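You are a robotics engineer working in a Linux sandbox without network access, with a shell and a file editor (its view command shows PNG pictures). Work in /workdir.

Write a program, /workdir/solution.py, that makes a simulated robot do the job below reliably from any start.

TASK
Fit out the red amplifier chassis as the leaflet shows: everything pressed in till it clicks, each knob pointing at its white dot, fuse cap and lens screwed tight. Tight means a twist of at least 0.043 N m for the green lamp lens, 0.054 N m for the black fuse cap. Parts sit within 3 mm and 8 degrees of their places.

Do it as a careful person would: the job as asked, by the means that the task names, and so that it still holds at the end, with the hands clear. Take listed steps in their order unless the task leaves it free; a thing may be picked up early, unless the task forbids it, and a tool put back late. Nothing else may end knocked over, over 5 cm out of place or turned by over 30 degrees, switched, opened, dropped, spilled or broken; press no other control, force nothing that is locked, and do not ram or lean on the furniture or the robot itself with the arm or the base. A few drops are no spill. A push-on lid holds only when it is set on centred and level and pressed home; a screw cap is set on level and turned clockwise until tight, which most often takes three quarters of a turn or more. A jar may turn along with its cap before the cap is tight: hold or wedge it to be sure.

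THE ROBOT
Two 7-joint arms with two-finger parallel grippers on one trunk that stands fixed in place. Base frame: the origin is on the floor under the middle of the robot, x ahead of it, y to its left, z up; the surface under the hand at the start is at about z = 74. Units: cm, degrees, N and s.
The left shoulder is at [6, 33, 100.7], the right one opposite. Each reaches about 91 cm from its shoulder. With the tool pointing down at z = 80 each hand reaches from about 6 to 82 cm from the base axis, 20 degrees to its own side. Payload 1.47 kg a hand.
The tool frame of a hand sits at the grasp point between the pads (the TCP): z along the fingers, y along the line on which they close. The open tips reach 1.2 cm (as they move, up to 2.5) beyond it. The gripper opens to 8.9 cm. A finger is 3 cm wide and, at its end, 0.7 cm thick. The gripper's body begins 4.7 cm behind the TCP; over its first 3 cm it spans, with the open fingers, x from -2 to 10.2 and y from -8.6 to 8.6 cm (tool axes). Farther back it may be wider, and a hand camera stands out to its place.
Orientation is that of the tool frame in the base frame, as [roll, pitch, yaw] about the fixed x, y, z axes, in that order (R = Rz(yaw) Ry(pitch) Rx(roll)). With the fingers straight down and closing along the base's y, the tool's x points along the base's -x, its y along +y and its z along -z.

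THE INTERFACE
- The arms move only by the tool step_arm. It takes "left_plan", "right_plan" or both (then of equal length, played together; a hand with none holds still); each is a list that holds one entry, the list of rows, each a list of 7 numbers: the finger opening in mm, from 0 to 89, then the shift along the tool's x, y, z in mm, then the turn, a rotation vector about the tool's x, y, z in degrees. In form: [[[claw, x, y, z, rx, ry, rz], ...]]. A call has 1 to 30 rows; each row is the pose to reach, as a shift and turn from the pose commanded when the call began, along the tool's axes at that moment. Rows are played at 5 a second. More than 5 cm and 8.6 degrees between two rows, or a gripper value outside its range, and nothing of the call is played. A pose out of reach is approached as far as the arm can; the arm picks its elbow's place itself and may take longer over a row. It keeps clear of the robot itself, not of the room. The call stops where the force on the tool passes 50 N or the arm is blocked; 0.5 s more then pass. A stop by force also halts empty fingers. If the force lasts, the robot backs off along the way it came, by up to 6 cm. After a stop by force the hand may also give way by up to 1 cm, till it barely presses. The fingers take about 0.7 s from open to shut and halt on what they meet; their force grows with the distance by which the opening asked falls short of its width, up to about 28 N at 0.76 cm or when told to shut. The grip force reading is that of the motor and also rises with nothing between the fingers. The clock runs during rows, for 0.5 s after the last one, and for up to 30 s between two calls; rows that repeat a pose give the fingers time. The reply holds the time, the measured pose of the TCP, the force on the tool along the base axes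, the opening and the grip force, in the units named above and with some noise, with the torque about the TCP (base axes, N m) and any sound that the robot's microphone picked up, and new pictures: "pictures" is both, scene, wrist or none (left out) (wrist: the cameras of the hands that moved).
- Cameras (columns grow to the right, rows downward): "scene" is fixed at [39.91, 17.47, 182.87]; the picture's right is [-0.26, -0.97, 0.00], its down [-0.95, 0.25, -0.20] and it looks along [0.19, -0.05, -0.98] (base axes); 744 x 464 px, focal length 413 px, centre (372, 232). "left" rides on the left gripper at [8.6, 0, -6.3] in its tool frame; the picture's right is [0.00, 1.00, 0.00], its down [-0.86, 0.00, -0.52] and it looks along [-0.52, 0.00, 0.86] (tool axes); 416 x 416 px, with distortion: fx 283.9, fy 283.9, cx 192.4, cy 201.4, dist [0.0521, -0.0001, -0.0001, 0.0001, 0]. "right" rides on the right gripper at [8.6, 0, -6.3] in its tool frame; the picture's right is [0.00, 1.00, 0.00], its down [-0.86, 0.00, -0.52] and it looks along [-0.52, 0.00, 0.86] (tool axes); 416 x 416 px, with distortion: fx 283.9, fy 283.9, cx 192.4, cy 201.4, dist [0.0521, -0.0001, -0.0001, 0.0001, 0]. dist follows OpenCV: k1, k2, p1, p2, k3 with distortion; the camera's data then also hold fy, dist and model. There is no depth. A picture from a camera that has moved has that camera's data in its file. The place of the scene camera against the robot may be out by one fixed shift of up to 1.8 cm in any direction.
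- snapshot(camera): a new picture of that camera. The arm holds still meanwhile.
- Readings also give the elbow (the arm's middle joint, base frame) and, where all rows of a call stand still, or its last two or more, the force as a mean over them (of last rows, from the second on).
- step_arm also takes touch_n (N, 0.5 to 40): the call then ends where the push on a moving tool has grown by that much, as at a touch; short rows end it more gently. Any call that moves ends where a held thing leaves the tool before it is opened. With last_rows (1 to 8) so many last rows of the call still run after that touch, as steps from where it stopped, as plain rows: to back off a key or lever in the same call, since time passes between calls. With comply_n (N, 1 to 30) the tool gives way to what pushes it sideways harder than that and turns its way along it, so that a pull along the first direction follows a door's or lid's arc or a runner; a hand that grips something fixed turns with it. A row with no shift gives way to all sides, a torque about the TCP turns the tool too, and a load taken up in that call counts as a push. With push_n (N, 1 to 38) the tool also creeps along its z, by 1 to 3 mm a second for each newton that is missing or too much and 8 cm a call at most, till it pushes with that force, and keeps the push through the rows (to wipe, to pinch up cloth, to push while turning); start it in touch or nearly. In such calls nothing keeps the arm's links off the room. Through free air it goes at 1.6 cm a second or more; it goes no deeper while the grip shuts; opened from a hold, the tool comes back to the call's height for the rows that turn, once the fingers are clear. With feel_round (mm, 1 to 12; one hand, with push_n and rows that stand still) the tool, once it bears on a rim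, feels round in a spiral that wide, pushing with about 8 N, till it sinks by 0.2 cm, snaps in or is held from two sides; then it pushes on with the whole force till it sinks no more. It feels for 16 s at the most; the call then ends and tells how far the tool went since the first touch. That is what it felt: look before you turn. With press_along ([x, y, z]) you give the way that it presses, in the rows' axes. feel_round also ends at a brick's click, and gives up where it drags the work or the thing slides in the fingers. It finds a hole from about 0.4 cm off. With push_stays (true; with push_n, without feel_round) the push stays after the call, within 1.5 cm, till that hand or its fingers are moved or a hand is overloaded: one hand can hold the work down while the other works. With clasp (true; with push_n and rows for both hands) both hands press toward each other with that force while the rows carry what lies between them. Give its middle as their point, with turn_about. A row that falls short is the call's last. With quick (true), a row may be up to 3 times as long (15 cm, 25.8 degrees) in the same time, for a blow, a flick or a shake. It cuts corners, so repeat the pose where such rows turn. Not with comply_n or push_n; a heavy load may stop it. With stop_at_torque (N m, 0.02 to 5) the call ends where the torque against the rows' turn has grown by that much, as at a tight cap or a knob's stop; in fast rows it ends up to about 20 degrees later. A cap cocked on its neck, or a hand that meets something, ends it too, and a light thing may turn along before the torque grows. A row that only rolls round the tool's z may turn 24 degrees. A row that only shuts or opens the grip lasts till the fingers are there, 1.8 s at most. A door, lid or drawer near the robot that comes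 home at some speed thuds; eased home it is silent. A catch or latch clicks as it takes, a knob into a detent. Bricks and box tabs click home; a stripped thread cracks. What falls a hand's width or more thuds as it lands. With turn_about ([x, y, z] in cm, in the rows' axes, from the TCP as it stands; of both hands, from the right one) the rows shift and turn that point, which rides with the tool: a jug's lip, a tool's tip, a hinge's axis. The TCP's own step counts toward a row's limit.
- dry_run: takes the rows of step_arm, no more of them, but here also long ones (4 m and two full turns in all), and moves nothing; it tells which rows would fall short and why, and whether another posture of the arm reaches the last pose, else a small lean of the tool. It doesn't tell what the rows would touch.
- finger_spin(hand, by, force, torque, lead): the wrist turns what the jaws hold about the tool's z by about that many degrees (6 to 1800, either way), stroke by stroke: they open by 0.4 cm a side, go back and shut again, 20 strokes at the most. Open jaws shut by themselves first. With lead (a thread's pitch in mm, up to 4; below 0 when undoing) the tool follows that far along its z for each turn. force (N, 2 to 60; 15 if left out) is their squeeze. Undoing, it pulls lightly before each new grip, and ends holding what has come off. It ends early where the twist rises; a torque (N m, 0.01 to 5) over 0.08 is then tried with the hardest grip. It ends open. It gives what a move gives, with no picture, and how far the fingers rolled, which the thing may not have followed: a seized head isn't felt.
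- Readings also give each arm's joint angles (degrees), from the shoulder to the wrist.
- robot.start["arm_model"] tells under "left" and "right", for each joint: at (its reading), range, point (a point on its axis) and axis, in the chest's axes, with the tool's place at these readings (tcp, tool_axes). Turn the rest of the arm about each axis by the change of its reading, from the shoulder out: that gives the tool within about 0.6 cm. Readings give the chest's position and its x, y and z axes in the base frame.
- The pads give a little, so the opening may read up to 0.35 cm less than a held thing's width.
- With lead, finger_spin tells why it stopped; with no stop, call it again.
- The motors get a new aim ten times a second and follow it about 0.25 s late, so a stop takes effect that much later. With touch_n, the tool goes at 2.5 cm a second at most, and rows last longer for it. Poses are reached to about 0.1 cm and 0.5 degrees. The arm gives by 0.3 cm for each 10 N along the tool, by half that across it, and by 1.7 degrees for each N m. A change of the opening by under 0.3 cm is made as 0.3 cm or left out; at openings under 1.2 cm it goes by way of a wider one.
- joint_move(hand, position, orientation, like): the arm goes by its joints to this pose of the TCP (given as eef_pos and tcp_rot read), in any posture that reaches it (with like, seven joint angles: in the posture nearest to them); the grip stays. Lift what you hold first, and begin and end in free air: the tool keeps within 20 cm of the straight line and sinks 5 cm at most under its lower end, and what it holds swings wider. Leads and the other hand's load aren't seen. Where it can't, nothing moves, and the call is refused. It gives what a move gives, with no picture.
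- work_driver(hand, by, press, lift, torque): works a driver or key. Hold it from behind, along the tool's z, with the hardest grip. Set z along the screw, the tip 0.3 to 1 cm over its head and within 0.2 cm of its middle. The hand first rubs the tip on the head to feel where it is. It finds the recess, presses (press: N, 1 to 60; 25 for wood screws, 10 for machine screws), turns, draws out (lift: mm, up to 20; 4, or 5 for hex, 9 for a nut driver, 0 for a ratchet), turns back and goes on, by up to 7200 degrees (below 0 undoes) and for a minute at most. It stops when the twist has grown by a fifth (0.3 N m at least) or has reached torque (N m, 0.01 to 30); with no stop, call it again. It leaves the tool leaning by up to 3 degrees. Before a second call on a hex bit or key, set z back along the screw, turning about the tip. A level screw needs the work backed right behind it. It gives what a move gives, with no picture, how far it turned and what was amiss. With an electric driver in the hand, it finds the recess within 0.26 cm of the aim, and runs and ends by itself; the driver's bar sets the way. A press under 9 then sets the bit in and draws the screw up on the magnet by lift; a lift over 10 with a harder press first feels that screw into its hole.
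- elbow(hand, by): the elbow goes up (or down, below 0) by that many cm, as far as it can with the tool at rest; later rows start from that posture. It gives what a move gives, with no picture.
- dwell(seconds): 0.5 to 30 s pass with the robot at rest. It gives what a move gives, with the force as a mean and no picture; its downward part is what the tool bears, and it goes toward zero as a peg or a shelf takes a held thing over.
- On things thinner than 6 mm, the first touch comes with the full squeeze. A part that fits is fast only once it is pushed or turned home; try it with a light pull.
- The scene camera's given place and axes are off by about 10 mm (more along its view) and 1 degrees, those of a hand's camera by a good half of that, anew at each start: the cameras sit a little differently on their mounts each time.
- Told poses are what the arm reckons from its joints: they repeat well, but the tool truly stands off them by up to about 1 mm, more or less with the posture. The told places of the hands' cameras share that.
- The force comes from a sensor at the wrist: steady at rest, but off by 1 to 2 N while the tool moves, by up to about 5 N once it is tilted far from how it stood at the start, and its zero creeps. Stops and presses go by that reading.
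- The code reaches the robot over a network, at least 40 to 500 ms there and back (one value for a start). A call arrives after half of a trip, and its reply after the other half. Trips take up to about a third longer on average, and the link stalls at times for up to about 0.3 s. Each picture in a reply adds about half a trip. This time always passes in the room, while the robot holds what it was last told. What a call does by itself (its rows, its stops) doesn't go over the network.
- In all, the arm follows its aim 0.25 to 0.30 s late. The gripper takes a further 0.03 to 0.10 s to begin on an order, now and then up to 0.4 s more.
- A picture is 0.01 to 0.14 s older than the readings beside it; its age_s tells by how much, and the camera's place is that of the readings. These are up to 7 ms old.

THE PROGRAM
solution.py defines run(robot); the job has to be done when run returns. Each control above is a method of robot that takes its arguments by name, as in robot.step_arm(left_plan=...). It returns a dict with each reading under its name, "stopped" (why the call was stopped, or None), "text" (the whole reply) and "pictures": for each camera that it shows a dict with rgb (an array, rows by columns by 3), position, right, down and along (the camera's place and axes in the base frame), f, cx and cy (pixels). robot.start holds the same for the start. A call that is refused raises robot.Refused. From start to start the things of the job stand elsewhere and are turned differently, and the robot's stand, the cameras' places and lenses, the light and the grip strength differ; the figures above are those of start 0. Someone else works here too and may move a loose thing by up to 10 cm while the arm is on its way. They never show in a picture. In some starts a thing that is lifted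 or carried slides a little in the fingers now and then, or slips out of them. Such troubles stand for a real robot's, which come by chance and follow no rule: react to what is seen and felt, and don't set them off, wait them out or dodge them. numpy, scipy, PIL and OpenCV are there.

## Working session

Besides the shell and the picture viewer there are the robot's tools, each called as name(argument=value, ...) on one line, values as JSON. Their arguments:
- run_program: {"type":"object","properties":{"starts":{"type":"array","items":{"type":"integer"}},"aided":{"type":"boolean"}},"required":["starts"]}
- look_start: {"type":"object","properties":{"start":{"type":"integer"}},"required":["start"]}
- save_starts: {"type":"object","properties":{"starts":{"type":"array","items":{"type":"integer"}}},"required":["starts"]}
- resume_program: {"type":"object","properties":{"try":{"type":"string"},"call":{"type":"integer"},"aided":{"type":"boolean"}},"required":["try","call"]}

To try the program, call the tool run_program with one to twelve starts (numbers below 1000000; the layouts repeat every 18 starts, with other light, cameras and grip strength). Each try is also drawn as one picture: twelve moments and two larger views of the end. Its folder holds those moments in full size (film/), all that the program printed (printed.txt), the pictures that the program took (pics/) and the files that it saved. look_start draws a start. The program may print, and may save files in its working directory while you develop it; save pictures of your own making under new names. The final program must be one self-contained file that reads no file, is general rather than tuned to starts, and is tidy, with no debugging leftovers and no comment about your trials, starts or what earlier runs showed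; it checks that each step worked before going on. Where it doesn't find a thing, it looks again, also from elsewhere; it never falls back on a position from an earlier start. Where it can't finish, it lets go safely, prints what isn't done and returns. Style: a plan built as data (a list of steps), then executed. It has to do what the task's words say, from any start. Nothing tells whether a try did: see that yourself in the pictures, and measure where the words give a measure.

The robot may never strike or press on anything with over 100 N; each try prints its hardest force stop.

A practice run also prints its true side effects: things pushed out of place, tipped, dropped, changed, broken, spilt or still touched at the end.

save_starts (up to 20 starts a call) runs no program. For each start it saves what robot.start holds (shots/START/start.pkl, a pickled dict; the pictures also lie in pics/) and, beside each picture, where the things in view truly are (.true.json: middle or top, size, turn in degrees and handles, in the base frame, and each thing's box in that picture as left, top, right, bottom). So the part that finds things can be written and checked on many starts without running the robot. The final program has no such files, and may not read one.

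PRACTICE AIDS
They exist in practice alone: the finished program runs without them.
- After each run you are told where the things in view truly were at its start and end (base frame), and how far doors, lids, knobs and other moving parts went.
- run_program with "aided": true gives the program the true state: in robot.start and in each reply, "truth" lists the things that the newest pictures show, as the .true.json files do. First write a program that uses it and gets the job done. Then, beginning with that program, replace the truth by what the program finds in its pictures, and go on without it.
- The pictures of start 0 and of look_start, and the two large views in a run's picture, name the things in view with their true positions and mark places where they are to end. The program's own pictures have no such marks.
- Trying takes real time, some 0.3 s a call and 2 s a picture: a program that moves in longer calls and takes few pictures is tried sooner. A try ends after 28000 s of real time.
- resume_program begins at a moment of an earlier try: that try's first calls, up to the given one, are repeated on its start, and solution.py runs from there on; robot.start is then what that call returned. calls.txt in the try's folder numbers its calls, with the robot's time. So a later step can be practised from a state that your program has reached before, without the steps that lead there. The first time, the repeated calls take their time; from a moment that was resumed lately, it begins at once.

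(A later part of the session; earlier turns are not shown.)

```bash
cd /workdir && cat src/e_plan.py
```

```text
# ---------------------------------------------------------------- planning grasps

@dataclass(eq=False)
class Grasp:
    tool: np.ndarray        # in the part's frame
    width: float            # between the pads
    cost: float = 0.0
    firm: bool = True       # fit to stand the part up or to press it home


@dataclass
class Goal:
    """Frames of which a part is to take one: from rise above, and with room to be turned clockwise by sweep."""
    frames: list
    rise: float
    sweep: int = 0
    prices: object = 0.0
    place: str = "bench"


@dataclass
class Visit:
    """From the posture q, the tool comes straight down to the pose tool, with the part at frame."""
    frame: np.ndarray
    tool: np.ndarray
    goal: Goal
    gap: float              # of the open fingers
    q: np.ndarray


@dataclass
class Move:
    hand: Hand
    part: Part
    grasp: Grasp
    pick: Visit
    put: Visit


PICK_PLAYS, PUT_PLAYS = (1.5, 0.8), (1.0,)     # by how much the fingers open wider than the part
GYRATION = 15.0         # how far from its middle the chassis rubs on the bench, on average


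def upright_grasps(kind):
    """Grasps of a standing part; the fingers lean toward its x, or along a knob's blade."""
    out = []
    for n, low in enumerate(kind.lows):
        for lean in (0, 8, 12, 15, 18, 22, 26, 30, 40, 50, 60):
            axes = pointing(0, lean)
            corner = np.array([np.interp(lean, (0, 15, 45, 90), (-1.5, -0.55 if kind in (LENS, CAP) else -1.0, 0, 1.0)), 0, low])
            centre = corner + 1.5 * axes[:, 0] - tip_reach(kind.width) * axes[:, 2]
            for roll in (0, 180):
                for yaw in (90, -90) if kind is KNOB else (0,):
                    tool = pose(-0.4 * Y * (kind is KNOB), turn(Z, yaw)) @ pose(centre, pointing(0, lean, roll))
                    out.append(Grasp(tool, kind.width, (lean / 40) ** 2 + 0.5 * n + roll / 400))
    return out


def lying_grasp(kind, middle, depth, lean, roll):
    """A grasp across a lying part, whose x points down, with the pads' lowest corner by depth under its axis."""
    axes, tip = pointing(0, lean), tip_reach(kind.width)
    centre = max(depth, 0.2) * X - 1.5 * np.sign(axes[0, 0]) * axes[:, 0] - tip * axes[:, 2]
    heights = np.linspace(-6, 6, 241)
    x, _, z = ((np.outer(heights, Z) - centre) @ axes).T
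    on_pad = (np.abs(x) < 1.5) & (np.abs(z - tip + PAD_LENGTH / 2) < PAD_LENGTH / 2)
    return pose(centre + (min(depth - 0.2, 0), 0, middle - heights[on_pad].mean()), pointing(0, lean, roll))


def lying_grasps(kind):
    """Grasps of a lying part: deep ones across it; for tight places shallow ones, ones at an end and from end to end."""
    out = []
    height, slope, _ = kind.rests[0]
    spare = min(0.25, kind.width / 4)
    for n, middle in enumerate(kind.middles):
        deepest = height + middle * np.sin(np.radians(slope)) - spare
        for depth in [deepest] + [d for d in (0.75, 0.3, -0.15) if d < deepest - 0.25 and (d > 0 or height > 1.5)]:
            for lean in (30, 38, 45, 52, 58, 64, 72, 90, 105, 120, 135) if depth > 0 else (90,):
                cost = abs(lean - 45) / 40 + 0.5 * n + 2 * (deepest - depth) + 2 * (depth < 0)
                out += [Grasp(lying_grasp(kind, middle, depth, lean, roll), kind.width, cost, depth >= min(deepest, 0.7))
                        for roll in (0, 180)]
    depths = height - spare, min(0.45, height - spare)
    barrel = [z for z, radius in kind.outline if abs(2 * radius - kind.width) < 0.1]
    for depth, middle, roll in lattice(depths, (barrel[0] - 0.3, barrel[-1] + 0.3) if len(barrel) > 1 else (), (0, 180)):
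        if all(radius < kind.width / 2 + 0.05 for z, radius in kind.outline if abs(z - middle) < 1.8):
            centre = (depth - tip_reach(kind.width), 0, middle)
            out.append(Grasp(pose(centre, pointing(0, 90, roll)), kind.width, 3.5 - depth, False))
    for depth, aside, roll in lattice(depths, (0, -0.9, 0.9) if kind.length < 7.5 else (), (0, 180)):
        centre = (depth - tip_reach(kind.length), aside, kind.length / 2)
        out.append(Grasp(pose(centre, np.c_[Y, Z, X] @ turn(Z, roll)), kind.length, 4 + abs(aside) - depth, False))
    return out


# Where the small parts are pinched after a fall: middle of the line between the pads, its heading, its length.
PINCHES = {LENS: [((0, 0, 0.35), 90, 2.04)], CAP: [((0, 0, 1.2), 90, 2.06)],
           KNOB: [((0, 0.27, 1.5), 90, 3.07)] + [((0, 0, 0.35), across, 1.9) for across in (0, 25, -25)]}
SAFE_TILT = {LENS: 36, CAP: 20, KNOB: 24}       # from which they fall back on their feet


def pinches(part):
    """Grasps of a small part that does not stand, by the end of the pads or a corner, from all round."""
    out = []
    for centre, across, width in PINCHES[part.kind]:
        if part.kind is not KNOB or abs(part.frame[2, :3] @ level(across)) < 0.2:
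            for angle, corner, roll in lattice(range(0, 360, 10), (-1.15, 0, 1.15), (0, 180)):
                tool = pose(centre, pointing(across - 90, angle, roll)) @ pose((corner, 0, 0.4 - tip_reach(width)))
                out.append(Grasp(tool, width, abs(corner) / 2 + 4 * (1 + (part.frame @ tool)[2, 2]), False))
    return out


def trailing(chassis, place, way, length):
    """The frames that the chassis slides through, cm by cm, as this place on it is pulled this way."""
    frames = [chassis]
    for _ in range(length):
        lever = frames[-1][:3, :3] @ (*place, 0)
        spin = np.degrees(np.cross(lever, way)[2] / (GYRATION ** 2 + lever @ lever))
        frames.append(nudged(frames[-1], (*way[:2], spin), (*place, 0))[0])
    return np.array(frames[1:])


class Planner:
    def __init__(self, hand, world):
        self.hand, self.world = hand, world

    def outward(self, place):
        return heading(place - self.hand.arm.shoulder)

    def alike(self, kind, frame, rise, **more):
        """The goal of all frames that stand for this pose of a part."""
        z = frame[:3, 2]
        if kind is KNOB:
            return Goal([frame], rise, **more)
        if abs(z[2]) > 0.8:
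            yaws = self.outward(frame[:3, 3]) + np.arange(0, 360, 5 if more.get("sweep") else 15)
            return Goal([along(frame[:3, 3], z) @ pose(R=turn(Z, yaw)) for yaw in yaws], rise, **more)
        x, tilts = unit(z * z[2] - Z), np.array([0, -8, 8, -16, 16, -25, 25, -33, 33, -42, 42])
        frames = [pose(frame[:3, 3], np.c_[x, np.cross(z, x), z] @ turn(Z, tilt)) for tilt in tilts]
        return Goal(frames, rise, prices=np.abs(tilts) / 15, **more)

    def options(self, kind, grasps, goal, solids, plays):
        """For each grasp, the goal's frames where the hand has room: (cost, frame, opening), best first."""
        count = len(goal.frames)
        frames, holds = np.tile(goal.frames, (len(grasps), 1, 1)), np.repeat([g.tool for g in grasps], count, 0)
        tools, widths = frames @ holds, np.repeat([g.width for g in grasps], count)
        cost, gaps = np.full(len(tools), np.inf), np.zeros(len(tools))
        usable = self.hand.arm.within_reach(tools) & ((tools @ CAMERA_IN_TOOL)[:, 2, 3] > self.world.bench[2, 3] + 2)
        for width in set(widths):
            for n, play in enumerate(plays):
                opening = min(max(width, kind.girth) + play, 8.9)
                stations = [(opening, lift, 0) for lift in np.r_[0, 0.7, 1.5:goal.rise:1.5, goal.rise]] + [(width, 0, 0)]
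                stations += [(opening, 0, angle) for angle in range(10, goal.sweep + 1, 10)]
                fine = np.flatnonzero(usable & (widths == width) & np.isinf(cost))
                for gap, lift, angle in stations:
                    spheres = hand_spheres(gap)
                    spheres[:BODY, 3] -= 0.2
                    at = pose(lift * Z) @ frames[fine] @ pose(R=turn(Z, -angle)) @ holds[fine]
                    fine = fine[solids.clearance(carried(at, spheres), spheres[:, 3]) > 0.25]
                cost[fine], gaps[fine] = 0.6 * n, opening
        for tool in self.world.failed:
            difference = np.abs(tools - tool)[:, :3]
            cost[(difference[..., :3].max((1, 2)) < 0.2) & (difference[..., 3].max(1) < 2.5)] += 20
        out = unit((frames[:, :3, 3] - self.hand.arm.shoulder) * (1, 1, 0))
        x, _, z = (out[:, None] @ tools[:, :3, :3])[:, 0].T
        cost += 0.5 * (1 - x) + 1.5 * (np.hypot(*tools[:, :2, 2].T) - z)
        cost, gaps = cost.reshape(-1, count) + goal.prices, gaps.reshape(-1, count)
        return [[(c[k], goal.frames[k], g[k]) for k in np.argsort(c) if np.isfinite(c[k])] for c, g in zip(cost, gaps)]

    def visit(self, grasp, options, goal, solids):
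        for _, frame, gap in options[:4] + options[4::len(options) // 5 + 1]:
            tool = frame @ grasp.tool
            poses = [shifted(tool, h * Z) for h in np.linspace(goal.rise, -0.4, int(goal.rise / 2) + 2)]
            poses += [frame @ pose(R=turn(Z, -angle)) @ grasp.tool for angle in range(10, goal.sweep + 1, 10)]
            q = self.hand.posture(poses, solids, gap)
            if q is not None:
                return Visit(frame, tool, goal, gap, q)
        return None

    def put(self, kind, grasp, goal, solids):
        return goal.frames and self.visit(grasp, self.options(kind, [grasp], goal, solids, PUT_PLAYS)[0], goal, solids)

    def grasps(self, kind, part=None):
        """The grasps of this part, or of a standing one of its kind, that keep the gripper's body off it."""
        own = Part(kind, np.eye(4)).solids()
        grasps = upright_grasps(kind) if not part or part.stands else pinches(part) if kind in PINCHES else lying_grasps(kind)
        bodies = np.array([apply(g.tool, hand_spheres(g.width)[BODY:, :3]) for g in grasps])
        return [g for g, room in zip(grasps, own.clearance(bodies, hand_spheres(2)[BODY:, 3])) if room > 0.1]

    def transfer(self, part, goal, without=()):
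        """The move that brings the part to one of the goal's frames, or None. A pinched part is stood up aslant."""
        if not goal.frames:
            return None
        kind, solids = part.kind, self.world.solids((part, *without))
        source = self.alike(kind, part.frame, 6.0 if part.stands else 5.0)
        grasps, upright = self.grasps(kind, part), goal.frames[0][2, 2] > 0.8
        if upright and kind in PINCHES and not part.stands and goal.place == "bench":
            way = level(heading(-source.frames[0][2]))
            slant = pose(way + 0.2 * Z, turn(np.cross(Z, way), SAFE_TILT[kind])) @ pose(-way)
            source.frames = [frame @ inverse(slant) for frame in source.frames]
            grasps = [Grasp(slant @ g.tool, g.width, g.cost + 4 * (1 + (slant @ g.tool)[2, 2])) for g in grasps]
        grasps = [g for g in grasps if g.firm or not upright]
        if not grasps:
            return None
        picks = {g: found for g, found in zip(grasps, self.options(kind, grasps, source, solids, PICK_PLAYS)) if found}
        grasps = sorted(picks, key=lambda g: g.cost + picks[g][0][0])
        for batch in (grasps[n:n + 24] for n in range(0, len(grasps), 24)):
            puts = {g: found for g, found in zip(batch, self.options(kind, batch, goal, solids, PUT_PLAYS)) if found}
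            for grasp in sorted(puts, key=lambda g: g.cost + picks[g][0][0] + puts[g][0][0]):
                pick = self.visit(grasp, picks[grasp], source, solids)
                put = pick and self.visit(grasp, puts[grasp], goal, solids)
                if put:
                    return Move(self.hand, part, grasp, pick, put)
        return None

    def seats(self, step):
        """The goals that stand for the step's seat; for a screwed part, one for each length of stroke."""
        return [self.alike(step.kind, self.world.seat(step), step.travel + 2.5, sweep=sweep, place="seat")
                for sweep in ((60, 40, 30, 20) if step.way == "screw" else (0,))]

    def grip_again(self, step):
        """A grasp of the part that stands in the step's seat, and the way down to it."""
        solids, grasps = self.world.solids([self.world.placed[step]]), self.grasps(step.kind)
        for goal in self.seats(step):
            goal.rise = 6.0
            found = {g: o for g, o in zip(grasps, self.options(step.kind, grasps, goal, solids, PUT_PLAYS)) if o}
            for grasp in sorted(found, key=lambda g: g.cost + found[g][0][0]):
                visit = self.visit(grasp, found[grasp], goal, solids)
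                if visit:
                    return grasp, visit
        raise Trouble(f"the hand has no way to the {step.name}")

    def free_places(self, part, upright, away_from=None):
        """A goal of roomy places for a part: in the rack or on the bench top, where it is easily taken up again."""
        kind, world, shoulder = part.kind, self.world, self.hand.arm.shoulder
        solids = sum((p.solids() for p in world.parts if p is not part), world.bare_chassis())
        if upright and kind.holes:
            holes = np.array([hole for other in KINDS if other.pins == kind.pins for hole in world.holes(other)])
            distances = np.linalg.norm((holes[:, :3, 3] - (away_from or part).middle)[:, :2], axis=1)
            holes = holes[has_room(kind, holes, solids, -0.3) & (distances > (8 if away_from else 1))]
            return Goal([frame for hole in holes for frame in self.alike(kind, hole, 0).frames], 6.0, place="rack")
        places = apply(world.bench, lattice(np.arange(-7.5, 30, 1.5), np.arange(-8, 52, 1.5), [0]))
        places = places[np.linalg.norm((places - shoulder)[:, :2], axis=1) < (70 if upright else 77)]
        places = places[np.linalg.norm((places - (away_from or part).middle)[:, :2], axis=1) > (12 if away_from else 2)]
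        solids += Solids(world.room().boxes[1:]) + world.reserved
        frames, prices = [], []
        for yaw in range(-180, 180, 30):
            rest, facing = (UPRIGHT, 90) if upright else (part.rest, 180)
            rests = np.array([resting(kind, rest, p, self.outward(p) + yaw + facing) for p in places])
            room = solids.clearance(carried(rests, kind.spheres), kind.spheres[:, 3])
            price = np.where(room > 0.8, 4 - room + np.abs(np.linalg.norm((places - shoulder)[:, :2], axis=1) - 56) / 20, np.inf)
            if not upright and kind not in PINCHES:
                spheres, open_to = hand_spheres(kind.girth + 1.2), []
                for lean in (38, 58, 90):
                    tools = rests @ lying_grasp(kind, kind.middles[0], 0.5, lean, 0)
                    open_to.append(self.hand.arm.within_reach(tools, 2.5) & (solids.clearance(carried(tools, spheres), spheres[:, 3]) > 0.3))
                price += np.select([open_to[0] & open_to[1], open_to[0] | open_to[1], open_to[2]], [0, 1.5, 5], np.inf)
            for before in world.left.get(part, ()):
                price[np.abs(rests - before).max((1, 2)) < 0.8] = np.inf
            price += abs(np.sin(np.radians(yaw))) * (kind is KNOB) if upright else abs(yaw) / 25
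            for _ in range(10):
                best = np.argmin(price)
                if np.isfinite(price[best]):
                    frames.append(rests[best])
                    prices.append(price[best])
                    price[np.linalg.norm(places - places[best], axis=1) < 2.5] = np.inf
        return Goal(frames, 6.0 if upright else 5.0, prices=np.array(prices))

    def way_on(self, part, without=()):
        """A move that stands the part up, or else lays it where it is easier to take."""
        upright = self.free_places(part, True)
        move = self.transfer(part, upright, without)
        return move or (not part.stands and self.transfer(part, self.free_places(part, False), without))

    def next_move(self, step):
        """A move that seats a part for this step, else one that prepares for that."""
        parts = sorted(self.world.loose(step.kind), key=lambda part: not part.stands)
        if not parts:
            raise Trouble(f"no {step.kind.name} is to be found")
        move = self.first_move((self.transfer(part, goal) for goal in self.seats(step) for part in parts),
                               map(self.way_on, parts), map(self.make_room, parts), map(self.slide, parts),
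                               map(self.fetch, parts), self.tidying())
        if move is None:
            raise Trouble(f"the hand has no way to the {step.kind.name}")
        return move

    @staticmethod
    def first_move(*choices):
        return next((move for moves in choices for move in moves if move), None)

    def fetch(self, part):
        """A move by which the other hand brings a part to where this one can take it."""
        return Planner(self.hand.other, self.world).transfer(part, self.free_places(part, part.stands))

    def tidying(self):
        """Moves that stand lying parts up, which makes room on the bench."""
        return (self.transfer(part, self.free_places(part, True)) for part in self.world.loose() if not part.stands)

    def make_room(self, part):
        """A move that takes away a neighbour which hinders the part."""
        gaps = {other: other.solids().clearance(carried(part.frame[None], part.kind.spheres), part.kind.spheres[:, 3])[0]
                for other in self.world.loose() if other is not part}
        near = [other for other in sorted(gaps, key=gaps.get) if gaps[other] < 3.9]
        if not self.way_on(part, near):
            return None
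        near.sort(key=lambda other: not self.way_on(part, [other]))
        return self.first_move(self.transfer(other, self.free_places(other, other.stands, part)) for other in near)

    def slide(self, part):
        """A move that draws a hemmed-in part into the open, under the tips of the fingers."""
        kind, solids = part.kind, self.world.solids([part])
        if not (kind is KNOB if part.stands else kind.middles):
            return None
        frame, gap = self.alike(kind, part.frame, 0).frames[0], kind.width / 2
        hand, around = hand_spheres(gap), Solids(solids.boxes[1:], solids.cylinders)
        ways = np.array([level(angle) for angle in range(0, 360, 20)])
        paths = np.array([[shifted(frame, d * way) for d in np.linspace(0, 3.5, 8)] for way in ways])
        room = around.clearance(carried(paths.reshape(-1, 4, 4), kind.spheres), kind.spheres[:, 3]).reshape(len(ways), -1)
        for k, roll in lattice(np.argsort(-room[:, -1]), (0, 180)).astype(int):
            if part.stands:
                hold = pose((0, 0, kind.length + tip_reach(gap)), pointing(90, 0, roll))
            else:
                hold = pose((-0.87 * kind.width / 2 - tip_reach(gap), 0, kind.middles[0]), pointing(0, 90, roll))
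            tools, end = paths[k] @ hold, apply(inverse(self.world.bench), paths[k, -1, :3, 3])
            if (room[k].min() > min(room[k, 0] - 0.05, 0.3) and room[k, -1] > room[k, 0] + 0.5 and end[0] > -7
                    and solids.clearance(carried(tools, hand), hand[:, 3]).min() > 0):
                q = self.hand.posture([shifted(tools[0], 3 * Z), *tools[::2], tools[-1], shifted(tools[-1], 3 * Z)], solids, gap)
                if q is not None:
                    goal = Goal([], 3.0, place="slide")
                    ends = (Visit(paths[k, n], tools[n], goal, gap, q) for n in (0, -1))
                    return Move(self.hand, part, Grasp(hold, gap), *ends)
        return None

    def clearing_move(self):
        """A move that takes a part out of the chassis's way, or None where that is free."""
        world = self.world
        gaps = {part: world.reserved.clearance(carried(part.frame[None], part.kind.spheres), part.kind.spheres[:, 3])[0]
                for part in world.loose() if not (part.stands and part.kind.holes)}
        near = [part for part in sorted(gaps, key=gaps.get) if gaps[part] < (0.7 if part.stands else 3.5)]
        move = self.first_move(map(self.way_on, near), map(self.make_room, near), map(self.slide, near))
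        if move is None and any(gaps[part] < 0.5 for part in near):
            raise Trouble("a part lies in the chassis's way")
        return move

    def seatable(self, step, chassis):
        """Whether the step can be done, with all earlier ones done, where the chassis stands at this frame."""
        world = World(self.world.bench, chassis)
        world.parts = [Part(earlier.kind, world.seat(earlier), True) for earlier in PLAN[:PLAN.index(step)]]
        goal, solids, grasps = Planner(self.hand, world).seats(step)[-1], world.solids(), self.grasps(step.kind)
        options = self.options(step.kind, grasps, goal, solids, PUT_PLAYS)
        return any(found and self.visit(grasp, found, goal, solids) for grasp, found in zip(grasps, options))

    def reach_limits(self):
        """For each step, the distance from the shoulder that its seat may have; None where all are near enough."""
        limits, needs = [], []
        for step in PLAN:
            way = (self.hand.arm.shoulder - self.world.seat(step)[:3, 3]) * (1, 1, 0)
            nearer = (d for d in np.r_[-0.15, 0.6:15] if self.seatable(step, shifted(self.world.chassis, d * unit(way))))
            needs.append(next(nearer, 15))
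            limits.append(np.linalg.norm(way) - (needs[-1] + 0.8 if needs[-1] > 0 else -2))
        log('needs', np.array(needs))  #L
        return np.array(limits) if max(needs) > 0 else None

    def pulls(self, limits):
        """Pulls at the transformers that bring the seats within their limits: (handle, frames of the chassis)."""
        world, shoulder = self.world, self.hand.arm.shoulder
        outline = np.r_[lattice(np.linspace(-22, 22, 23), (-10, 10), [1]), lattice((-22, 22), np.linspace(-10, 10, 11), [1])]
        seats, fixed = np.array([step.seat for step in PLAN]), Solids(world.room().boxes[1:4])

        def cost(pulls):
            end = pulls[-1][1][-1] if pulls else world.chassis
            beyond = np.linalg.norm((apply(end, seats) - shoulder)[:, :2], axis=1) - limits
            return np.maximum(beyond, 0).sum() + sum(0.4 + 0.03 * len(frames) for _, frames in pulls)

        plans = [[]]
        for _ in range(3):
            for plan in list(plans):
                start = plan[-1][1][-1] if plan else world.chassis
                for handle in HANDLES:
                    place, across, _ = handle
                    if np.linalg.norm((apply(start, (*place, 0)) - shoulder)[:2]) > 76:
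                        continue
                    for side, slant in lattice((0, 180), (-24, -12, 0, 12, 24)):
                        frames = trailing(start, place, start[:3, :3] @ level(across + side + slant), 9)
                        count = np.cumprod(fixed.clearance(carried(frames, outline), np.zeros(len(outline))) > 0.6).sum()
                        plans += [plan + [(handle, frames[:n])] for n in range(1, count + 1)]
            plans = sorted(plans, key=cost)[:12]
        return plans[0]

    def handle_grip(self, handle):
        """A way down to a grip across a transformer, or None."""
        (place, across, width), chassis, solids = handle, self.world.chassis, self.world.solids()
        gap = min(width + 3, 8.9)
        spheres = hand_spheres(gap)
        outward = 90 * round((self.outward(apply(chassis, (*place, 0))) - heading(chassis[:3, 0])) / 90)
        for lean, roll in lattice((0, 7, 14, 20), (90, -90)):
            axes = chassis[:3, :3] @ pointing(outward, lean, roll + across - outward)
            lowest = (carried(pose(R=axes)[None], spheres)[0, :, 2] - spheres[:, 3]).min() - tip_reach(width) + tip_reach(gap)
            tool = pose(apply(chassis, (*place, DECK + 0.7 - lowest)), axes)
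            q = self.hand.posture([shifted(tool, h * Z) for h in (7, 3.5, 0)], solids, gap)
            if q is not None and solids.clearance(carried(tool[None], spheres), spheres[:, 3])[0] > -0.3:
                return Visit(chassis, tool, Goal([], 7.0), gap, q)
        return None
```

```bash
cd /workdir && cat src/i_job.py
```

```text
# ---------------------------------------------------------------- the job

# How high over its seat a part may bear and still count as entered, for each way of fitting.
MOUTH = {"press": 2.0, "cover": 3.5, "drop": 0.85, "screw": 0.6}


class Job:
    def __init__(self, robot):
        readings = dict(robot.start)
        self.hand, spare = (Hand(robot, side, readings) for side in HANDS)
        self.hand.other, spare.other = spare, self.hand
        self.eyes = Eyes(self.hand)
        self.mishaps = (Trouble, robot.Refused)
        self.world = self.planner = None
        self.done = set()
        self.part = self.grasp = None       # what the hand holds, and how
        self.zero = None                    # the wrench on the tool just before it came down

    def use(self, hand):
        """Goes on with this hand, and sends the other one to its rest."""
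        if hand is not self.hand:
            self.hand.swing(self.hand.rest, *self.eyes.unsurveyed())
            self.hand = hand

    def draw_near(self):
        """Pulls the chassis nearer where some of its seats are out of reach."""
        world, planner = self.world, self.planner
        for _ in range(7):
            limits = planner.reach_limits()
            pulls = [] if limits is None else planner.pulls(limits)
            if not pulls:
                break
            world.reserved = Solids([box(*CHASSIS, frame) for _, frames in pulls for frame in frames])
            self.handle(planner.clearing_move)
            self.pull(*pulls[0])
        world.reserved = Solids()

    def pull(self, handle, frames):
        """Slides the chassis through these frames, as far as it follows the hand."""
        hand, world = self.hand, self.world
        grip = self.planner.handle_grip(handle)
        if grip is None:
            raise Trouble("the chassis cannot be gripped")
        hand.grip(grip.gap)
        hand.swing(grip.q, world.solids())
        zero = hand.wrench(1)
        if hand.approach(grip.tool, 0.5, 5) > 0.5 or abs(hand.grip(0) - handle[2] - 0.3) > 1.0:
            raise Trouble("the fingers missed the transformer")
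        note(hand, f'handle {handle} {len(frames)} {(frames[-1] - world.chassis)[:2, 3]}')  #L
        hold, width = inverse(world.chassis) @ hand.pose, hand.gap
        way = [between(a, b, share) for a, b in zip([world.chassis, *frames], frames) for share in (0.5, 1)]
        steps = [b @ inverse(a) for a, b in zip([world.chassis, *way], way)]
        for step in steps[:1] + steps:
            hand.haul(step, zero)
            note(hand, f'pulled')  #L
            if np.linalg.norm(hand.force(zero)) > 43 or abs(hand.gap - width) > 0.6:
                break
        hand.ease(zero)
        moved = hand.pose @ inverse(hold)
        world.move_chassis(pose((*moved[:2, 3], world.chassis[2, 3]), turn(Z, heading(moved[:3, 0]))))
        hand.grip(grip.gap)
        hand.shift(grip.goal.rise * Z, 1.0)
        self.eyes.locate_chassis(moved=True)
        log('  now', world.chassis[:2, 3], heading(world.chassis[:3, 0]).round(1), 'wanted', frames[-1][:2, 3], heading(frames[-1][:3, 0]).round(1))  #L

    @property
    def held_frame(self):
        return self.hand.pose @ inverse(self.grasp.tool)

    def height(self, put):
        """How high the held part stands over its place."""
        return self.held_frame[2, 3] - put.frame[2, 3]

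    def holds(self):
        return self.hand.laden and abs(self.hand.gap - self.grasp.width) < 0.35

    def check_hold(self):
        if not self.holds():
            raise Trouble(f"the {self.part.kind.name} slipped from the fingers")

    def close_on(self, part, grasp, tool, rise):
        """Comes down round a part and grips it."""
        hand = self.hand
        hand.move(shifted(tool, rise * Z))
        if hand.approach(shifted(tool, 1.5 * Z), 0.5, 5) > 0.3 or hand.approach(tool, 0.25, 5) > 0.3:
            raise Trouble(f"the fingers met something beside the {part.kind.name}")
        hand.grip(grasp.width - 1)
        note(hand, f'grip short')  #L
        sag = inverse(tool) @ hand.pose
        self.grasp = Grasp(grasp.tool @ pose(sag[:3, 3] * (1, 0, 1)), grasp.width)
        if not self.holds():
            raise Trouble(f"the {part.kind.name} is not between the pads")
        self.part = part
        self.world.parts.remove(part)
        hand.load = np.c_[apply(inverse(self.grasp.tool), part.kind.spheres[:, :3]), part.kind.spheres[:, 3]]

    def take(self, move, scans):
        """Picks the part up, after a last look at it."""
        hand, part, pick = self.hand, move.part, move.pick
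        hand.grip(pick.gap)
        hand.swing(pick.q, self.world.solids())
        planned = part.frame
        if hand is self.eyes.hand and not self.eyes.still_there(part, scans):
            self.eyes.examine(part)
            if apart(part.frame, planned)[0] > 0.5:
                raise Trouble(f"the {part.kind.name} has been moved")
            hand.swing(pick.q, self.world.solids())
        tool = part.frame @ inverse(planned) @ pick.tool
        self.close_on(part, move.grasp, tool, pick.goal.rise)
        hand.shift(2 * Z, 0.6)
        hand.move(shifted(tool, pick.goal.rise * Z), 1.2)
        self.check_hold()

    def take_again(self, step):
        """Grips the part that stands in the step's seat but is not fast yet."""
        grasp, put = self.planner.grip_again(step)
        log('== again', step.name, round(np.degrees(np.arccos(min(1, -grasp.tool[2, 2])))), put.goal.sweep or '')  #L
        self.hand.grip(put.gap)
        self.hand.swing(put.q, self.world.solids())
        self.zero, self.hand.clicked = self.hand.wrench(1), False
        self.close_on(self.world.placed[step], grasp, put.tool, put.goal.rise)
        del self.world.placed[step]
        return put

    def lower(self, put, travel):
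        """Brings the held part down on its place until it bears; tells how high over that it then is."""
        hand, tool = self.hand, put.frame @ self.grasp.tool
        hand.clicked = False
        hand.swing(put.q, self.world.solids())
        hand.move(shifted(tool, put.goal.rise * Z))
        self.zero = hand.wrench(1)
        self.eyes.picture(); log('  held', held(self))  #L
        self.check_hold()
        if hand.approach(shifted(tool, (travel + 0.6) * Z), 0.3, 4) < 0.2:
            hand.approach(shifted(tool, -0.5 * Z), 0.15, 3)
        self.check_hold()
        note(hand, f'touch {self.held_frame[:3, 3] - put.frame[:3, 3]}')  #L
        return self.height(put)

    def feel_in(self, put):
        self.hand.feel_in(9, 0.45)
        note(self.hand, f'feel {self.held_frame[:3, 3] - put.frame[:3, 3]}')  #L
        return self.height(put)

    def push(self, put, force):
        """Presses the held part down with up to this force, and with half of it while it is still on a rim."""
        hand, centre = self.hand, (self.hand.pose[:3, 3] + (put.frame @ self.grasp.tool)[:3, 3]) / 2
        for _ in range(22):
            height = self.height(put)
            if hand.clicked or not -0.7 < height < 2 or hand.force(self.zero)[2] > force * (0.5 if height > 0.6 else 1):
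                break
            hand.bear_down(self.zero, centre)
            note(hand, f'push {self.held_frame[:3, 3] - put.frame[:3, 3]}')  #L
        return self.height(put)

    def release(self, put, step=None):
        """Lets the held part go, in the step's seat if there is one, and lifts the hand off it."""
        hand, part = self.hand, self.part
        hand.ease(self.zero)
        hand.grip(put.gap)
        part.frame, part.fitted = put.frame, step is not None
        self.world.parts.append(part)
        if step:
            self.world.placed[step] = part
        self.part, hand.load = None, np.zeros((0, 4))
        hand.shift(2 * Z, 0.7)
        hand.shift((put.goal.rise - 2) * Z, 1.5)

    def set_down(self, put):
        """Puts the held part on the bench top or into the rack."""
        sinks = self.part.kind.pins if put.goal.place == "rack" else 0.0
        height = self.lower(put, sinks)
        for _ in range(2):
            if sinks and height > 0.45:
                self.feel_in(put)
                height = self.push(put, 14)
        if height > (0.45 if sinks else 1.0 if put.frame[2, 2] > 0.8 else 2.2):
            self.world.failed.append(put.tool)
            raise Trouble(f"the {self.part.kind.name} does not come down on its place")
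        self.release(put)

    def slide(self, move):
        """Draws a part over the bench top under the finger tips."""
        hand, pick = self.hand, move.pick
        hand.grip(pick.gap)
        hand.swing(pick.q, self.world.solids())
        hand.move(shifted(pick.tool, pick.goal.rise * Z))
        if not 0.1 < hand.approach(shifted(pick.tool, -0.6 * Z), 0.15, 3) < 1.1:
            raise Trouble(f"the fingers missed the {move.part.kind.name}")
        note(hand, f'slide {(hand.pose - pick.tool)[:3, 3]}')  #L
        hand.shift((move.put.tool - pick.tool)[:3, 3], 0.2, push_n=6)
        note(hand, f'slid {(hand.pose - move.put.tool)[:3, 3]}')  #L
        hand.shift(pick.goal.rise * Z, 0.5)
        move.part.frame = move.put.frame

    def handle(self, next_move):
        """Makes the moves that next_move gives, until there is none or one to a seat: there it ends holding the part."""
        examined = {}
        for _ in range(24):
            move = next_move()
            if move is None:
                return None
            if move.part not in examined:
                examined[move.part] = self.eyes.examine(move.part)
                continue
            log('==', move.part.kind.name, move.part.middle, 's' if move.part.stands else 'l', gtag(move), '->', move.put.goal.place, move.put.frame[:3, 3], move.put.goal.sweep or '')  #L
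            scans = examined.pop(move.part)
            self.world.left.setdefault(move.part, []).append(move.part.frame)
            if move.put.goal.place == "slide":
                self.slide(move)
                continue
            self.use(move.hand)
            self.take(move, scans)
            if move.put.goal.place == "seat":
                return move.put
            self.set_down(move.put)
            self.use(self.eyes.hand)
        raise Trouble("no good grasp is to be had")

    def enter(self, step, put):
        """Brings the held part into the mouth of its seat."""
        height = self.lower(put, step.travel)
        if step.way in ("drop", "screw") and height > MOUTH[step.way] - 0.08:
            height = self.feel_in(put)
        if height > MOUTH[step.way]:
            raise Trouble(f"the {step.name} does not go into its place")

    def press(self, step, put):
        for attempt in range(4):
            if attempt:
                self.hand.ease(self.zero)
                self.feel_in(put)
            self.push(put, 34)
            if self.hand.clicked:
                return
        raise Trouble(f"the {step.name} does not click home")

    def cover(self, step, put):
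        self.push(put, 34)
        if not self.hand.clicked:
            raise Trouble(f"the {step.name} does not click home")

    def drop(self, step, put):
        """Nothing is left to do: the part falls home when the fingers open."""

    def screw(self, step, put):
        hand, part, axis = self.hand, self.part, put.frame[:3, 3]
        home, resisted = put.frame @ self.grasp.tool, False
        while part.turned < 2000:
            start = hand.pose
            if resisted and self.twist(step, axis, put.goal.sweep):
                break
            resisted = not resisted and not hand.turn_down(axis, put.goal.sweep, stop_at_torque=0.08)
            part.turned += max(apart(start, hand.pose)[1], 5)
            if resisted: note(hand, f'stop {part.turned:.0f}')  #L
            hand.grip(put.gap)
            hand.move(home)
            hand.move(home)
            self.zero = hand.wrench() if resisted else self.zero
            hand.grip(step.kind.width - 1)
            self.check_hold()
        log('  turned', round(part.turned))  #L
        if not 250 < part.turned < 2000:
            raise Trouble(f"the {step.name} does not run on its thread")

    def twist(self, step, axis, sweep):
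        """Turns the gripped part on by little steps; True once it takes clearly more than the step's torque."""
        hand = self.hand
        for _ in range(sweep // 2):
            hand.turn_down(axis, 2)
            force, torque = (hand.wrench() - self.zero) @ hand.pose[:3, :3].T
            twist = torque[2] + np.cross(hand.pose[:3, 3] - axis, force)[2] / 100
            log('    twist', round(twist, 3))  #L
            if twist > step.torque + 0.07:
                return True
        return False

    def fit(self, step):
        world, planner = self.world, self.planner
        self.eyes.locate_chassis()
        if not world.placed or not planner.seatable(step, world.chassis):
            self.draw_near()
        again = step in world.placed
        put = self.take_again(step) if again else self.handle(lambda: planner.next_move(step))
        entered = again
        try:
            if not again:
                self.enter(step, put)
                entered = True
            getattr(self, step.way)(step, put)
        except Trouble:
            if self.holds():
                world.failed.append(put.tool)
            if entered and step.way != "press":
                self.release(put, step)
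            raise
        self.release(put, step)
        self.done.add(step)
        self.hand.shunned.clear()
        if not self.verify([step]):
            raise Trouble(f"the {step.name} does not sit in its place")
        log('  RESULT', step.name, result(self, world.placed[step]))  #L

    def verify(self, steps):
        """Looks at the parts of these steps where none covers them; a step whose part is not in its seat is due again."""
        placed = self.world.placed
        covered = {earlier for earlier in steps for later in placed
                   if later.seat[:2] == earlier.seat[:2] and PLAN.index(later) > PLAN.index(earlier)}
        lost = [step for step in steps if step in placed and step not in covered and not self.eyes.inspect(step)]
        for step in lost:
            log('  LOST', step.name)  #L
            self.world.parts.remove(placed.pop(step))
            self.done.discard(step)
        return not lost

    def let_go(self):
        """Empties the hand safely and lifts it clear."""
        hand = self.hand
        hand.wrench(1)
        if not (self.part and hand.laden):
            self.part, hand.load = None, np.zeros((0, 4))
            hand.grip(hand.gap + 0.8)
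        hand.shift(8 * Z, 1.0)
        if self.part and hand.laden:
            kind, solids, planner = self.part.kind, self.world.solids(), Planner(hand, self.world)
            self.grasp = Grasp(self.grasp.tool, hand.gap)
            goals = (planner.free_places(self.part, upright) for upright in (kind in PINCHES, kind not in PINCHES))
            put = next(filter(None, (planner.put(kind, self.grasp, goal, solids) for goal in goals)), None)
            if put is None:
                raise Trouble(f"no place to put the {kind.name} down")
            self.set_down(put)
        self.part, hand.load = None, np.zeros((0, 4))
        hand.climb(self.eyes.unsurveyed())
        hand.grip(8.9)
        self.use(self.eyes.hand)

    def work(self):
        """Does the steps of the plan in their order; after a mishap it tidies up, looks at everything and goes on."""
        self.hand.grip(8.9)
        spare = self.hand.other
        spare.go([pose((22, -30, 108), pointing(20))], UNSEEN)
        spare.rest, self.hand.rest = spare.joints, self.hand.posture([pose((36, 30, 110), pointing(0))], Solids())
        self.world = self.eyes.find_bench()
        self.planner = Planner(self.hand, self.world)
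        mishaps, in_a_row = 0, 0
        while True:
            try:
                if in_a_row:
                    self.let_go()
                    self.eyes.locate_chassis()
                    self.verify(PLAN)
                if in_a_row or not self.world.parts:
                    self.eyes.survey()
                step = next((step for step in PLAN if step not in self.done), None)
                if step:
                    self.fit(step)
                elif self.verify(PLAN):
                    return
                else:
                    raise Trouble("a part has come out again")
                in_a_row = 0
            except self.mishaps:
                import sys; mishap = sys.exc_info()[1]  #L
                log('TROUBLE', mishap); note(self.hand, 'then'); self.eyes.picture(); log('     ', f'#{len(PICS) - 1}')  #L
                mishaps, in_a_row = mishaps + 1, in_a_row + 1
                if mishaps > 15 or in_a_row > 4:
                    raise


def run(robot):
    job = Job(robot)
    try:
        job.work()
    except job.mishaps as mishap:
        print(f"Stopped: {mishap}. Not done: {', '.join(step.name for step in PLAN if step not in job.done)}.")
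        if job.planner:
            with suppress(*job.mishaps):
                job.let_go()
    finally:  #L
        dump()  #L
```

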